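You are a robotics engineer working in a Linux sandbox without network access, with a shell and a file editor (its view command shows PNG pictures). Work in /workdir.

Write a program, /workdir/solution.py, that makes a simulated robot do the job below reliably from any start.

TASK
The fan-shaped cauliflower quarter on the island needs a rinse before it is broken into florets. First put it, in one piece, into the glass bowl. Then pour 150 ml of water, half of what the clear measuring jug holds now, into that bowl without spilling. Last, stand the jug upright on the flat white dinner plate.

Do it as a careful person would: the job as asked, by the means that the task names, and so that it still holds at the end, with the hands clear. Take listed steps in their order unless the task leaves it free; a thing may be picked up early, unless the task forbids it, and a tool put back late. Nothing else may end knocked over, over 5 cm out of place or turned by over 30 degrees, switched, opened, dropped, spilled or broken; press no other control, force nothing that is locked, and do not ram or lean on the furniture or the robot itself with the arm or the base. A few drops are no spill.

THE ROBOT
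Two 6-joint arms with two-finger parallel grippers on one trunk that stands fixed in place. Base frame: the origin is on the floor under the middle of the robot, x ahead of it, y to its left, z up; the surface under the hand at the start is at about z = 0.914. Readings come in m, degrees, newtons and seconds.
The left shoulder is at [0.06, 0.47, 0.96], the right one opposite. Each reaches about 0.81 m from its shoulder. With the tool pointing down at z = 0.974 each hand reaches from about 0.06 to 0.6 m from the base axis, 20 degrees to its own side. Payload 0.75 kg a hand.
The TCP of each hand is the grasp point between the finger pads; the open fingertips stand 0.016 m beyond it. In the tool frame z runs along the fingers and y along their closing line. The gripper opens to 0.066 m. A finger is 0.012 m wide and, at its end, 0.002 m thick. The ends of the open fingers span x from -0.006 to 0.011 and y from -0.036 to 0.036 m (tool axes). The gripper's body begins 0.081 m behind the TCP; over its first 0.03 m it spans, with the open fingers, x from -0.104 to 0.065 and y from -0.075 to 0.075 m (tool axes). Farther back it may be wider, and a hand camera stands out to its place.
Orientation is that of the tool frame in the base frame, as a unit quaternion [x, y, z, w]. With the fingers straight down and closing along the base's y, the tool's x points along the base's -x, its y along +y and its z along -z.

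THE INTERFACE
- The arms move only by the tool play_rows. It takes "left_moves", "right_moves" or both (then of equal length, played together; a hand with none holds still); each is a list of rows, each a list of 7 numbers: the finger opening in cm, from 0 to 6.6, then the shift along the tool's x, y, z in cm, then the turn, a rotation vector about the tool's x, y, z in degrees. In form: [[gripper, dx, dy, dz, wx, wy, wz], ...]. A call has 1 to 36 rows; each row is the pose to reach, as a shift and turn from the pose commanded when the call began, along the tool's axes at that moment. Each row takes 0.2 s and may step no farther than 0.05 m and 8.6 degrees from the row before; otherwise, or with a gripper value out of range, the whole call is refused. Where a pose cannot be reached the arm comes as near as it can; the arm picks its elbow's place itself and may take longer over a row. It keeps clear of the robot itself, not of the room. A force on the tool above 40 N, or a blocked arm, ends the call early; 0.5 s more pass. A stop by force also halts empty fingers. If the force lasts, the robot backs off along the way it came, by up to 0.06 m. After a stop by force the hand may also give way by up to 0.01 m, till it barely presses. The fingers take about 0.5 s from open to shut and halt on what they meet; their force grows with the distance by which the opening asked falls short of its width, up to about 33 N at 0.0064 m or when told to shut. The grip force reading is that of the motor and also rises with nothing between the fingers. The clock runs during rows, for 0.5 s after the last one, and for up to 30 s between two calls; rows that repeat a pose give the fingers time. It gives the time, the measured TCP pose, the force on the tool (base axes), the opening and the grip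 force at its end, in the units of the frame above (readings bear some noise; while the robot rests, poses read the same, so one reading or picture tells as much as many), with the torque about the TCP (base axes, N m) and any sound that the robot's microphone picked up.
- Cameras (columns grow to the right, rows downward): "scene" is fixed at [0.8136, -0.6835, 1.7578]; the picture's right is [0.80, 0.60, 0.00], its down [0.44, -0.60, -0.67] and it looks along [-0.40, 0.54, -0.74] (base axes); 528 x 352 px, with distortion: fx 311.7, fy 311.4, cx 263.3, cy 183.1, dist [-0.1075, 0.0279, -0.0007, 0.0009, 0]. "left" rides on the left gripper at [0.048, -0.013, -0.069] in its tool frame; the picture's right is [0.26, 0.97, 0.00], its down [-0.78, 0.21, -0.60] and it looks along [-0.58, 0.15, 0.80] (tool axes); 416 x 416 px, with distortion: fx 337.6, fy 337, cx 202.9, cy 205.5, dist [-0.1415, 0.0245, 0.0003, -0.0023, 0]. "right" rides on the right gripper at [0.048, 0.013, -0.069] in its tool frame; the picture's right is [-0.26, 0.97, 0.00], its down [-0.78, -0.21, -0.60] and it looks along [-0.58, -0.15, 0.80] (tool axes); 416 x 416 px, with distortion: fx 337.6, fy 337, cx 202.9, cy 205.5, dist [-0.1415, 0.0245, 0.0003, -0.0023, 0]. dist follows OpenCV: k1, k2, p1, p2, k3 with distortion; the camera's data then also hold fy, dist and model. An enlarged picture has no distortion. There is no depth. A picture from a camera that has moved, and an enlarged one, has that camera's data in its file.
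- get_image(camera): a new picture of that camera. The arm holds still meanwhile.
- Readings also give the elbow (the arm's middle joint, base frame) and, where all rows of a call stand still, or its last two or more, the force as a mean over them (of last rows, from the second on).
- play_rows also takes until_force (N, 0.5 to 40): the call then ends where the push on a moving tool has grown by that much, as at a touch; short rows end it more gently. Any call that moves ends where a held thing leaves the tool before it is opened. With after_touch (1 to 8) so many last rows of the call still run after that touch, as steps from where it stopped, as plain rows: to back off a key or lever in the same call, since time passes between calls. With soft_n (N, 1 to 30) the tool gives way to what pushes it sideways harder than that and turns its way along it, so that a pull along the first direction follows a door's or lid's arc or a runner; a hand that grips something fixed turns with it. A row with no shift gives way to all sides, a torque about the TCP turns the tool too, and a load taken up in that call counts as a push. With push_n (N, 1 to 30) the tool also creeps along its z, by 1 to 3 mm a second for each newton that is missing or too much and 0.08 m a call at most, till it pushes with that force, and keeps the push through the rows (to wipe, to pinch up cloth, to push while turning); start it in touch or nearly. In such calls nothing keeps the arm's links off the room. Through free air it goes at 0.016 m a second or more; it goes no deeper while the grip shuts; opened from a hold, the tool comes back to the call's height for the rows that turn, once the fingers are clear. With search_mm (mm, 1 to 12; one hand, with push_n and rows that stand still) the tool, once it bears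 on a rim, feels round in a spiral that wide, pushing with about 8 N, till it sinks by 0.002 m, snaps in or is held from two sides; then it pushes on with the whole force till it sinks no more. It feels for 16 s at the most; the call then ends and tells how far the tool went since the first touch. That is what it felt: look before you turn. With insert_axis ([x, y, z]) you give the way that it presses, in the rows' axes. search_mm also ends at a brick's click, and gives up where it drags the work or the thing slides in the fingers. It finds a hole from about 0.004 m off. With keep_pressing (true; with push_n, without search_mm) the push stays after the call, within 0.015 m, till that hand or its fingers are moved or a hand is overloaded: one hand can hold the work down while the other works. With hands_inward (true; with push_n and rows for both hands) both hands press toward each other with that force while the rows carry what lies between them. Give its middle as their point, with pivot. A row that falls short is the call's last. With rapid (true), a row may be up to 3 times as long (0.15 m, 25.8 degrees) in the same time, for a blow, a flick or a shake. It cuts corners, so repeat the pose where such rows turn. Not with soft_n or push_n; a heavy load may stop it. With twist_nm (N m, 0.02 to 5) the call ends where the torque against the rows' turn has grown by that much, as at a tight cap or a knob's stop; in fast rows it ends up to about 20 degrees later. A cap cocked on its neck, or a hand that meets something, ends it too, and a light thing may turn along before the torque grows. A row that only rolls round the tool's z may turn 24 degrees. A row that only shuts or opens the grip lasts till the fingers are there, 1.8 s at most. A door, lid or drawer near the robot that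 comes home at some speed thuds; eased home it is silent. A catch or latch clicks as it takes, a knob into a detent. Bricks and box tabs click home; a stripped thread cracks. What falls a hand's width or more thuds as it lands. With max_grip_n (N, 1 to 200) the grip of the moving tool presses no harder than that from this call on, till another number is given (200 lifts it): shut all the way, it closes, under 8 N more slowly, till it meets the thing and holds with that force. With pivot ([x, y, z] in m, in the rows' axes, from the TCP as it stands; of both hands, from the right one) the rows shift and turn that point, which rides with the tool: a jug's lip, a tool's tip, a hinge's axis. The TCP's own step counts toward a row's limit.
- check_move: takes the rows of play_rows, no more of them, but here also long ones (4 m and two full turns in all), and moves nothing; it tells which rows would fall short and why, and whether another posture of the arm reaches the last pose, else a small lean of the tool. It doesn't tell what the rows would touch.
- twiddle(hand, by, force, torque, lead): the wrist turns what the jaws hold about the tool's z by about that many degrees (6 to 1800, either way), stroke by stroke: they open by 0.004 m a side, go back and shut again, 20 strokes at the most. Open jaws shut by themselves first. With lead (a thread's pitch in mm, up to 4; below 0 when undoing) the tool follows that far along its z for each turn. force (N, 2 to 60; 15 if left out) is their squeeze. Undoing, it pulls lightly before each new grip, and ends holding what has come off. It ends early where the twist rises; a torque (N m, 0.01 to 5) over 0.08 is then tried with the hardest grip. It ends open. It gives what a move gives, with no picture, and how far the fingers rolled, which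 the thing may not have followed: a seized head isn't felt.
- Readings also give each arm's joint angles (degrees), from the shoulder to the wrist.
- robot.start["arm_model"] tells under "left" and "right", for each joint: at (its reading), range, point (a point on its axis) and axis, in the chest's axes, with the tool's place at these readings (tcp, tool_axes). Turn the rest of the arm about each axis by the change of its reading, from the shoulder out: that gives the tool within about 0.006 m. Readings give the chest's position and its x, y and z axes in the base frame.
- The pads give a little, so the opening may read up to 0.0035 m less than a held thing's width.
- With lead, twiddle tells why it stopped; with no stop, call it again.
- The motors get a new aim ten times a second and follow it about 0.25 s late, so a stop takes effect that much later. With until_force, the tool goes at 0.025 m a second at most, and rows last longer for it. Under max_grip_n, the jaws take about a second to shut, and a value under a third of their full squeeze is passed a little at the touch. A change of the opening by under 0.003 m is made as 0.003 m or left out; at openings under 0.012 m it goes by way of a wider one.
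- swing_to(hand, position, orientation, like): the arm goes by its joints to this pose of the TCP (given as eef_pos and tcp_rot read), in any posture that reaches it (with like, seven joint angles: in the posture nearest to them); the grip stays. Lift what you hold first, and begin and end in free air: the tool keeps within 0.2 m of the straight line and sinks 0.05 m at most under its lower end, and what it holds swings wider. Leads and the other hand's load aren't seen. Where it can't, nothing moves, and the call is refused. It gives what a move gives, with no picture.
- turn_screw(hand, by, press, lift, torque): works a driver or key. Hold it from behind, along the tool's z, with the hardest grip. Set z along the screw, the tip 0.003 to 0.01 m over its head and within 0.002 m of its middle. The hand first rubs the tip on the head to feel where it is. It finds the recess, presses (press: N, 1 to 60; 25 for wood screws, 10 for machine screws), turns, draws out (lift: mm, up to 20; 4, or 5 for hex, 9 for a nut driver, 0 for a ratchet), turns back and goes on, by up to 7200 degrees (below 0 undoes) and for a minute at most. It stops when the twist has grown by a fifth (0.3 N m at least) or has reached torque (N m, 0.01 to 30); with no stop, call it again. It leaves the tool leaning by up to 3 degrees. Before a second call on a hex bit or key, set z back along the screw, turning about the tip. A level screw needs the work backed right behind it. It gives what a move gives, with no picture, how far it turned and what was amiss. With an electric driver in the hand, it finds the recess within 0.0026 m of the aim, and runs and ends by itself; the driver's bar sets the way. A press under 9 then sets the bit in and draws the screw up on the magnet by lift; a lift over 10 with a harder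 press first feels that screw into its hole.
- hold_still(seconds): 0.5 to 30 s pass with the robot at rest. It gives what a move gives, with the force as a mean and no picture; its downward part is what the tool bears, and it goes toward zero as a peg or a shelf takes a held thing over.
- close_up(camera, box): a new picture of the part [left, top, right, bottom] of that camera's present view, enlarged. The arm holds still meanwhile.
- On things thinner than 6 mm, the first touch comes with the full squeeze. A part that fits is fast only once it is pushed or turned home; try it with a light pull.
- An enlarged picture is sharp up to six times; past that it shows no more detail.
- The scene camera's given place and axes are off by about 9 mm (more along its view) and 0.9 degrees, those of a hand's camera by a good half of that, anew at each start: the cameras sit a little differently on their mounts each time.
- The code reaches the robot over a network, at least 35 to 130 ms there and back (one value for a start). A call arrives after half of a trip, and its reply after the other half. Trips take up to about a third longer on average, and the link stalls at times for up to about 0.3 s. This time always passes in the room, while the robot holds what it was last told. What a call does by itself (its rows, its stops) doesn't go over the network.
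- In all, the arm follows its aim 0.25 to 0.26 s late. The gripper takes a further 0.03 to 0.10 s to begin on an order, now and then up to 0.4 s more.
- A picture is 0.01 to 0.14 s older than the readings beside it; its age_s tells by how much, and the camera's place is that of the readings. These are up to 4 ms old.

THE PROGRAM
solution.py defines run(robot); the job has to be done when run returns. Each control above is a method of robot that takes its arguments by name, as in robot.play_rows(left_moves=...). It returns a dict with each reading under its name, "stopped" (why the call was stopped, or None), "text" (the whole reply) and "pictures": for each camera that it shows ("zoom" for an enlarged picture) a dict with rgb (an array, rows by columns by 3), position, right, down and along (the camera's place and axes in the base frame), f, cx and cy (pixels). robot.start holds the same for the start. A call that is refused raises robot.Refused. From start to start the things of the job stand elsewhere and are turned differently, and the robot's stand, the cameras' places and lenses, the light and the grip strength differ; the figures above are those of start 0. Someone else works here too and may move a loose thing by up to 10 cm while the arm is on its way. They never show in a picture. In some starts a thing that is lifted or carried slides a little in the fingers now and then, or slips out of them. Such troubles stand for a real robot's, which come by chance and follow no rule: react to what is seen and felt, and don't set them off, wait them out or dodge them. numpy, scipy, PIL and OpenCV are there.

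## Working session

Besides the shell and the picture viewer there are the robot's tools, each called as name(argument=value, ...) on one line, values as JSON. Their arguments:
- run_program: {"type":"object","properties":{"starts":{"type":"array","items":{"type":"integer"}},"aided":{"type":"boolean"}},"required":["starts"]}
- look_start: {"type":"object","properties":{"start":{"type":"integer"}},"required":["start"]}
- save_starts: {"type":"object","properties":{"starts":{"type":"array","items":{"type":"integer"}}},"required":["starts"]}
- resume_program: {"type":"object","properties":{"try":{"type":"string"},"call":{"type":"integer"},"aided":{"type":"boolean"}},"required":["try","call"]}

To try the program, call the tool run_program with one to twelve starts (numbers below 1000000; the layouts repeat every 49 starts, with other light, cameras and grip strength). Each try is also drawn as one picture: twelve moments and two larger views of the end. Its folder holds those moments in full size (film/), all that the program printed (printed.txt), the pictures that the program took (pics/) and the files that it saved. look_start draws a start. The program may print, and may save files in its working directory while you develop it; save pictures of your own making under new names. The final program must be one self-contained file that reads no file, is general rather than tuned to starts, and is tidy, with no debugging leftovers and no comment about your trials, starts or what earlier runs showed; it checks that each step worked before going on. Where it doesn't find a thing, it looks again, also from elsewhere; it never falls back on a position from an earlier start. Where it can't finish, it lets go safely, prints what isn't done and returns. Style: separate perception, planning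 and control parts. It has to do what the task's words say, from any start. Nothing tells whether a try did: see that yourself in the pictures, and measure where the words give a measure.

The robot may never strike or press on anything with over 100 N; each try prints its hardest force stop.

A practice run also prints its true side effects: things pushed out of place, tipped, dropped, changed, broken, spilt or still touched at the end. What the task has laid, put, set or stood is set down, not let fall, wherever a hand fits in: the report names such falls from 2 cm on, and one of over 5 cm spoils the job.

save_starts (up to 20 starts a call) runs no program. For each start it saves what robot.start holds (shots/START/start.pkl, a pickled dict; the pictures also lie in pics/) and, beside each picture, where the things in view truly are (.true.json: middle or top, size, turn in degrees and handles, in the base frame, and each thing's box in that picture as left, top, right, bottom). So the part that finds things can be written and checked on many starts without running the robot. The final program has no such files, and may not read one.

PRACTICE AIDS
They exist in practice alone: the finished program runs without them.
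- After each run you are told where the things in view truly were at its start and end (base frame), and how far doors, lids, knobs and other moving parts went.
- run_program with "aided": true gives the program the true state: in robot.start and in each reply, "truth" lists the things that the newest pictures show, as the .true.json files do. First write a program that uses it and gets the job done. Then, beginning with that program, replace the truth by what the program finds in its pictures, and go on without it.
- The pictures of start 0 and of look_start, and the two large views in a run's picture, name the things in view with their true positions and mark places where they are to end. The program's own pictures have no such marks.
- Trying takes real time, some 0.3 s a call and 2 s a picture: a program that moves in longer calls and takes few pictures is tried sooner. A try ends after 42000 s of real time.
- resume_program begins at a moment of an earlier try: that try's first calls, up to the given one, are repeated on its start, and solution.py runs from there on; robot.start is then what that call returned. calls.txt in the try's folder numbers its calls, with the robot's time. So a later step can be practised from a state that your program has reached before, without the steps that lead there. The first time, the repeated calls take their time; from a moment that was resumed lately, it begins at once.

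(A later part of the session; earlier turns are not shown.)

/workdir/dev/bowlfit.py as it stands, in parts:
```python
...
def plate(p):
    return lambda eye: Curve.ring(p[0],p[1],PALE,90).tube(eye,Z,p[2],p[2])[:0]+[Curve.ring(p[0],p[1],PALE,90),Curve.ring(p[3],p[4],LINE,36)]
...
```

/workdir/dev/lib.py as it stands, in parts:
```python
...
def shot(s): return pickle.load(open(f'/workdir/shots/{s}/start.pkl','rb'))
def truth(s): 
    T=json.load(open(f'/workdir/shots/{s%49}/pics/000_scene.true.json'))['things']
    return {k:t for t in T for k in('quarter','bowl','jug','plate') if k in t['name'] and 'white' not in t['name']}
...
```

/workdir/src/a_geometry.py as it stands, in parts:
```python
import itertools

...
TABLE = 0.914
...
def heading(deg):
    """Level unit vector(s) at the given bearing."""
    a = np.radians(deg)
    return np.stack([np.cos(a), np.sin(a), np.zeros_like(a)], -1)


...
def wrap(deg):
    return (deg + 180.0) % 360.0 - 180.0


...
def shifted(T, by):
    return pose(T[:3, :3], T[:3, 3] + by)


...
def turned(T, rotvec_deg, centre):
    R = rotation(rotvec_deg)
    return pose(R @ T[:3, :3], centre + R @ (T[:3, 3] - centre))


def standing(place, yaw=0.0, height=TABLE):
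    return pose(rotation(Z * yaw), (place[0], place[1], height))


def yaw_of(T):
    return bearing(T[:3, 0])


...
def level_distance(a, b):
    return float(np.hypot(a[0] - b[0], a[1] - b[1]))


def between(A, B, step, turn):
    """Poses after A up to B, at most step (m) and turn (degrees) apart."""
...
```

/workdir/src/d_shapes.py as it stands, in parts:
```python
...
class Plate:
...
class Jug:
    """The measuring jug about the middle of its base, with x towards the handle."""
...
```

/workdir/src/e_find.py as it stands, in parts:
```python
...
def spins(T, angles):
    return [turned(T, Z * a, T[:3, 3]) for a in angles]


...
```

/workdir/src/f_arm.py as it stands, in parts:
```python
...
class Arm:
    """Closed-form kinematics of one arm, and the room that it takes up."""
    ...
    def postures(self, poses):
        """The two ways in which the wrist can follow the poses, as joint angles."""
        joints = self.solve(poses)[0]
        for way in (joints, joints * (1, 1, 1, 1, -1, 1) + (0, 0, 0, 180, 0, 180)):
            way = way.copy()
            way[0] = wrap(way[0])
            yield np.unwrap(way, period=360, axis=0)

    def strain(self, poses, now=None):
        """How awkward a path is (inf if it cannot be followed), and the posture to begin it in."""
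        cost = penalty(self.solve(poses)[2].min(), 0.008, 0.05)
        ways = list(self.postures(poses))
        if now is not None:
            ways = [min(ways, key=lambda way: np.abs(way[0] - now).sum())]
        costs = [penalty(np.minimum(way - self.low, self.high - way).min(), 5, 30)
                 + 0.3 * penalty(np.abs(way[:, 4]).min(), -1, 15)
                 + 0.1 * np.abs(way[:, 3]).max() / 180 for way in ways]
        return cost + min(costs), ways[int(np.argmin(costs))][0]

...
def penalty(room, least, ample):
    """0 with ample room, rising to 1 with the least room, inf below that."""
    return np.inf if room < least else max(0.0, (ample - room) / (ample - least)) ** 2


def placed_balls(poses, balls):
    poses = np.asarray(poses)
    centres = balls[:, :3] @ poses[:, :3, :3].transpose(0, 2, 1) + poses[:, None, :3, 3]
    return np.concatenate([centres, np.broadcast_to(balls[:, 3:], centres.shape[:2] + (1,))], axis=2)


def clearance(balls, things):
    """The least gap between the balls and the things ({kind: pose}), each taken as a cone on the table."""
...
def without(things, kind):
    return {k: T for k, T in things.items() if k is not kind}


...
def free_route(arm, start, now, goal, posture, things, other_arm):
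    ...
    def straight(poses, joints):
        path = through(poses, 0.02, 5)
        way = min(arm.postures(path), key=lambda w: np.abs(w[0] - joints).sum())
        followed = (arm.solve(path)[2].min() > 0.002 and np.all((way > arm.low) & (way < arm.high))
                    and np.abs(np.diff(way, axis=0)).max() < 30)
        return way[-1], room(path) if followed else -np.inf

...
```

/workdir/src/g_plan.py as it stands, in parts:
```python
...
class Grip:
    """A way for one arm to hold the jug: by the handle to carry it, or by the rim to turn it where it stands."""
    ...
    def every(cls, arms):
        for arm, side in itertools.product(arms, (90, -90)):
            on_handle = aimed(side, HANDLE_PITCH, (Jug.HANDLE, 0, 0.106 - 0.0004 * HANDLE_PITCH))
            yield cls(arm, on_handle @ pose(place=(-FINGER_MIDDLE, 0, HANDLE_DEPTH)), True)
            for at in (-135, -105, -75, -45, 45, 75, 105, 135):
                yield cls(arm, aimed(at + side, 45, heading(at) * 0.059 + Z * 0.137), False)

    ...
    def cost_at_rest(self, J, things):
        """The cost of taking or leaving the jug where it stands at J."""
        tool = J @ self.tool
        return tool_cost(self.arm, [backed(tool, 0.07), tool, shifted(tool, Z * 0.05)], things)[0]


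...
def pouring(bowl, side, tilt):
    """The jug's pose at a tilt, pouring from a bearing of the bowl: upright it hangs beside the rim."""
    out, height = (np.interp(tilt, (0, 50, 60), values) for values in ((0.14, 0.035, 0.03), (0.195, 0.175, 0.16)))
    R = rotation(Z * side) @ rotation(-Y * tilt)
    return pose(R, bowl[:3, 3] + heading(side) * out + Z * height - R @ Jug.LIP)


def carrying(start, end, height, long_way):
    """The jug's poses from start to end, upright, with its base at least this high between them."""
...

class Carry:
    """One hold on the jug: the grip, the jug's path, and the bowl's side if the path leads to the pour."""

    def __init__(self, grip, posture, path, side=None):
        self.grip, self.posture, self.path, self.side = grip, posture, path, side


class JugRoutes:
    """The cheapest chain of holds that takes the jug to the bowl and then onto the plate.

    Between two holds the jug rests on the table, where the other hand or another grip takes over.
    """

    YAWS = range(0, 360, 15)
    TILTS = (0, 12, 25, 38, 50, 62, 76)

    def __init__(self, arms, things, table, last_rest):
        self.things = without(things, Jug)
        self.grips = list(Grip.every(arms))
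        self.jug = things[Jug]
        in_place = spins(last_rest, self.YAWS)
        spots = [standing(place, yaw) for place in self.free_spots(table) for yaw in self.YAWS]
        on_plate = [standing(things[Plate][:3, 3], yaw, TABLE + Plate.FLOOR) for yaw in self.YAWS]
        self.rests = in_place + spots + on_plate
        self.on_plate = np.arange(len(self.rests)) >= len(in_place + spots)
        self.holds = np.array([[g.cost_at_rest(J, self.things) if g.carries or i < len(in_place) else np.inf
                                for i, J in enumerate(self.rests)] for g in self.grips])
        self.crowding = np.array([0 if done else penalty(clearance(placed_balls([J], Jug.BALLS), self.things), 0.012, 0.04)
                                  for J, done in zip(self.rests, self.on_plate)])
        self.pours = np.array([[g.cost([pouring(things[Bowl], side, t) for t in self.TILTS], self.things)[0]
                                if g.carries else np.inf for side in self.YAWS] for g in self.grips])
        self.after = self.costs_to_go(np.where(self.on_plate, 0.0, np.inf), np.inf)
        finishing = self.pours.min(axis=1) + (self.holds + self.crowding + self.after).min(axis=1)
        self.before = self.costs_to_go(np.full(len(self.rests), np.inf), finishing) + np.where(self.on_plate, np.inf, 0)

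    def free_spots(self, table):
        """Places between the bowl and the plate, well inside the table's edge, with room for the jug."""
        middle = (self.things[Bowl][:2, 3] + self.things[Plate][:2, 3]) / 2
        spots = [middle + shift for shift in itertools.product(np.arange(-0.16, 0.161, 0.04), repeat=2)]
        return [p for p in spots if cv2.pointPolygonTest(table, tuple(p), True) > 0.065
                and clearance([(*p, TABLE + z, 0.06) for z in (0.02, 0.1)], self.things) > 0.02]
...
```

```bash
cd /workdir; sed -i 's/^import itertools/import heapq\nimport itertools/' src/a_geometry.py; python3 - <<'E'
s=open('/workdir/src/g_plan.py').read()
a=s.index("class Carry:")
s=s[:a]+'''class Carry:
    """One hold on the jug: the grip, the jug's path, and the bowl's side if the path leads to the pour."""

    def __init__(self, grip, path, posture, side):
        self.grip, self.path, self.posture, self.side = grip, path, posture, side


class JugRoutes:
    """The cheapest chain of holds that takes the jug to the bowl and then onto the plate.

    Between two holds the jug rests on the table, where the other hand or another grip takes over.
    """

    YAWS = range(0, 360, 15)
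    TILTS = (0, 12, 25, 38, 50, 62, 76)

    def __init__(self, grips, things, table, last_rest):
        self.grips, self.jug, self.things = grips, things[Jug], without(things, Jug)
        in_place = spins(last_rest, self.YAWS)
        on_table = in_place + [standing(place, yaw) for place in self.free_spots(table) for yaw in self.YAWS]
        self.rests = on_table + [standing(things[Plate][:3, 3], yaw, TABLE + Plate.FLOOR) for yaw in self.YAWS]
        self.on_plate = np.arange(len(self.rests)) >= len(on_table)
        self.tiltings = [[pouring(things[Bowl], side, t) for t in self.TILTS] for side in self.YAWS]
        self.holds = np.array([[g.cost_at_rest(J, self.things) if g.carries or i < len(in_place) else np.inf
                                for i, J in enumerate(self.rests)] for g in grips])
        crowding = [penalty(clearance(placed_balls([J], Jug.BALLS), self.things), 0.008, 0.04) for J in on_table]
        self.leavings = self.holds + np.pad(crowding, (0, len(self.YAWS)))
        self.pours = np.array([[g.cost(tilting, self.things)[0] if g.carries else np.inf
                                for tilting in self.tiltings] for g in grips])
        self.after = self.costs_to_go(np.where(self.on_plate, 0.0, np.inf), np.inf)
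        self.after_pour = (self.leavings + self.after).min(axis=1)
        self.before = self.costs_to_go(np.full(len(self.rests), np.inf), self.pours.min(axis=1) + self.after_pour)

    def free_spots(self, table):
        """Places between the bowl and the plate, well inside the table's edge, with room for the jug."""
        middle = (self.things[Bowl][:2, 3] + self.things[Plate][:2, 3]) / 2
        spots = [middle + shift for shift in itertools.product(np.arange(-0.16, 0.161, 0.04), repeat=2)]
        return [p for p in spots if cv2.pointPolygonTest(table, tuple(p), True) > 0.07
                and clearance([(*p, TABLE + z, 0.06) for z in (0.02, 0.1)], self.things) > 0.02]

    def costs_to_go(self, costs, finishing):
        """For each rest, the least cost to the job's end if all ways between rests were free."""
        prices = np.array([g.price for g in self.grips])
        for _ in range(4):
            onward = np.minimum((self.leavings + costs).min(axis=1), finishing)
            via = (self.holds + (prices + onward)[:, None]).min(axis=0)
            costs = np.where(self.on_plate, costs, np.minimum(costs, via))
        return costs

    def moves(self, start, rest, to_pour, held):
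        """What may come next: (cost, estimate of what follows, grip's index, rest's index, side's index)."""
        for g in range(len(self.grips)) if held is None else [held]:
            taking = self.grips[g].price + self.holds[g, rest] if held is None else 0
            to_go = self.before if to_pour else self.after
            for r in np.flatnonzero(np.isfinite(taking + self.leavings[g] + to_go)):
                yield taking + self.leavings[g, r] + effort(start, self.rests[r]), to_go[r], g, r, None
            for s in np.flatnonzero(np.isfinite(taking + self.pours[g] + self.after_pour[g]) & to_pour):
                yield taking + self.pours[g, s] + effort(start, self.tiltings[s][0]), self.after_pour[g], g, None, s

    def best_way(self, start, now, g, r, s):
        """The added cost and the Carry for a move, over or around what is in between."""
        grip, best = self.grips[g], (np.inf, None)
        ending = [self.rests[r]] if s is None else self.tiltings[s]
        for height, long_way in itertools.product((0.06, 0.135) if grip.carries else (0.0,), (False, True)):
            path = carrying(start, ending[0], height, long_way)
            followed, posture = grip.arm.strain([J @ grip.tool for J in path + ending], now)
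            if np.isfinite(followed):
                cost = 0.4 * grip.cost(path[1:-1], self.things, posture)[0] + 0.3 * (height > 0.1)
                if cost < best[0]:
                    best = cost, Carry(grip, path, posture, None if s is None else self.YAWS[s])
        return best

    def chain(self, to_pour, held=None, now=None):
        """The Carries from the jug's present pose to the job's end, or None; held is the grip it is in."""
        queue, order, visited = [], itertools.count(), set()

        def branch(spent, chain, start, rest, to_pour, held, now):
            for cost, to_go, *move in self.moves(start, rest, to_pour, held):
                heapq.heappush(queue, (spent + cost + 1.2 * to_go, next(order), spent + cost,
                                       chain, start, now, to_pour, move, None))

        branch(0, [], self.jug, 0, to_pour, None if held is None else self.grips.index(held), now)
        for _ in range(1500):
            if not queue:
                break
            key, _, spent, chain, start, now, to_pour, (g, r, s), carry = heapq.heappop(queue)
            state = (r, to_pour) if s is None else (g, s, "pour")
            if state in visited:
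                continue
            if carry is None:
                cost, carry = self.best_way(start, now, g, r, s)
                if carry:
                    heapq.heappush(queue, (key + cost, next(order), spent + cost,
                                           chain, start, now, to_pour, (g, r, s), carry))
                continue
            visited.add(state)
            if s is not None:
                posture = carry.grip.arm.way([J @ carry.grip.tool for J in carry.path], carry.posture)[-1]
                branch(spent, chain + [carry], carry.path[-1], None, False, g, posture)
            elif self.on_plate[r]:
                return chain + [carry]
            else:
                branch(spent, chain + [carry], self.rests[r], r, to_pour, None, None)
        return None


def effort(start, end):
    return 0.3 * level_distance(start[:3, 3], end[:3, 3]) + 0.001 * abs(wrap(yaw_of(end) - yaw_of(start)))


'''
open('/workdir/src/g_plan.py','w').write(s)
s=open('/workdir/src/f_arm.py').read()
s=s.replace('''    def strain(self, poses, now=None):''','''    def way(self, poses, now):
        """The joint angles along the poses for an arm that begins near the angles now."""
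        return min(self.postures(poses), key=lambda way: np.abs(way[0] - now).sum())

    def strain(self, poses, now=None):''')
s=s.replace('''        ways = list(self.postures(poses))
        if now is not None:
            ways = [min(ways, key=lambda way: np.abs(way[0] - now).sum())]
''','''        ways = list(self.postures(poses)) if now is None else [self.way(poses, now)]
''').replace("way = min(arm.postures(path), key=lambda w: np.abs(w[0] - joints).sum())","way = arm.way(path, joints)")
open('/workdir/src/f_arm.py','w').write(s)
E
cat > dev/t_routes.py <<'E'
exec(open('dev/lib.py').read())
import time
st=shot(0); arms=[Arm(h,st) for h in('left','right')]; grips=list(Grip.every(arms)); rng=np.random.default_rng(int(sys.argv[1]))
for s in range(49):
    t=truth(s); q=t['quarter']['centre']; j=t['jug']
    W={Bowl:standing(t['bowl']['centre']),Plate:standing(t['plate']['centre']),Block:standing((q[0]+.291,q[1]-.53)),Jug:standing(np.array(j['centre'])-.012*heading(j['yaw']),j['yaw'])}
    tab=np.float32([(q[0]-.235,q[1]+.12),(q[0]-.235,-1),(1.2,-1),(1.2,q[1]+.12)])
    if sys.argv[1]!='0':
        for _ in range(99):
            k=[Bowl,Plate,Jug][rng.integers(3)]; V=dict(W); V[k]=turned(shifted(W[k],heading(rng.uniform(0,360))*rng.uniform(.05,.1)),Z*rng.uniform(-30,30),W[k][:3,3])
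            if clearance(placed_balls([V[Jug]],Jug.BALLS),without(V,Jug))>.01 and V[k][0,3]>q[0]-.235+.06 and level_distance(V[Plate][:3,3],V[Block][:3,3])>.34: W=V; break
    t0=time.time(); R=JugRoutes(grips,W,tab,W[Jug]); C=R.chain(True)
    o=[f"{c.grip.arm.side[0]}{'' if c.grip.carries else 'rim'}{'' if c.side is None else 'P'}{yaw_of(c.path[-1]):.0f}{'^' if c.path[1][2,3]>TABLE+.1 else ''}" for c in C] if C else ['NONE',k.__name__,W[k][:2,3].round(2)]
    if sys.argv[1]=='0' or not C or time.time()-t0>4: print(s,f'{R.before[0]:.1f}',*o,f'{time.time()-t0:.0f}s',end=' | ',flush=True)
E
(time python3 dev/t_routes.py 0) & python3 dev/t_routes.py 1 > /tmp/r1; wait; echo; cat /tmp/r1
```

```text
0 3.5 r-120 lP-135 l-148 r165 1s | 1 4.6 lrim141 r-159 lP-120 l-105 r-105 1s | 2 4.4 rrim-39 r-120 lP-120 l-135 r180 1s | 3 3.1 rrim-139 lP-135 l-135 r165 1s | 4 1.3 rP-60 r-60 1s | 5 2.9 r-120 rP165 r165 1s | 6 2.2 lP-120 l-150 r180 1s | 7 3.2 rrim-142 rP165 r165 1s | 8 3.0 r-157 lP-135 l-150 r180 1s | 9 3.2 r-150 lP-135 l-150 r180 1s | 10 3.9 r-105 lP-120 l-120 r-120 1s | 11 1.6 rP165 r150 1s | 12 4.0 r-120 lP-135 l-135 r165 1s | 13 3.2 r-165 lP-135 l-135 r-165 1s | 14 3.6 r-120 lP-135 l-150 r180 1s | 15 3.2 r165 lP-120 l-135 r-165 1s | 16 4.6 rrim-67 r-120 lP-135 l-135 r180 1s | 17 3.2 r-105 lP-105 l-105 r-105 1s | 18 3.3 r-120 lP-120 l-145 r180 1s | 19 2.5 lP60^ l89^ r90 1s | 20 2.5 rrim-21 rP-60 r-60 1s | 21 3.2 r-120 lP-120 l-120 r-120 1s | 22 2.2 lP-120 l-135 r-165 1s | 23 2.5 rP-60 r-60 1s | 24 2.1 lP-120 l-105 r-105 1s | 25 2.2 lP105^ l105^ r105 1s | 26 3.1 rrim105 rP165 r165 1s | 27 3.0 rrim165 lP-135 l-150 r180 1s | 28 3.2 r180 lP-135 l-150 r165 1s | 29 1.8 rP165 r165 1s | 30 2.2 lP-120 l-105 r-105 1s | 31 3.3 r-120 lP-120 l-135 r180 1s | 32 4.0 lrim-26 r-116 lP-120 l-116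 r-120 1s | 33 3.3 r-94 lP-120 l-105 r-105 1s | 34 4.8 lrim-49 r-120 lP-120 l-135 r-165 1s | 35 3.3 r-120 lP-120 l-135 r165 1s | 36 2.1 lP-120 l-105 r-105 1s | 37 3.2 r-178 lP-135 l-150 r180 1s | 38 3.5 lrim-108 lP-120 l-108 r-105 1s | 39 3.4 r-120 lP-120 l-135 r180 1s | 40 2.0 rP165 r165 1s | 41 5.8 rrim135 r-150 lP-135 l-150 r180 1s | 42 3.2 r-120 lP-120 l-150 r180 1s | 43 3.3 r-150 lP-120 l-150 r-165 0s | 44 2.2 lP-135 l-135 r180 1s | 45 3.3 r-120 lP-120 l-135 r-165 1s | 46 3.3 r-120 lP-120 l-150 r-165 1s | 47 2.2 lP-135 l-150 r180 1s | 48 4.6 lrim-27 r-120 lP-120 l-150 r180 1s | 
real	0m30.750s
user	0m30.387s
sys	0m0.056s
```

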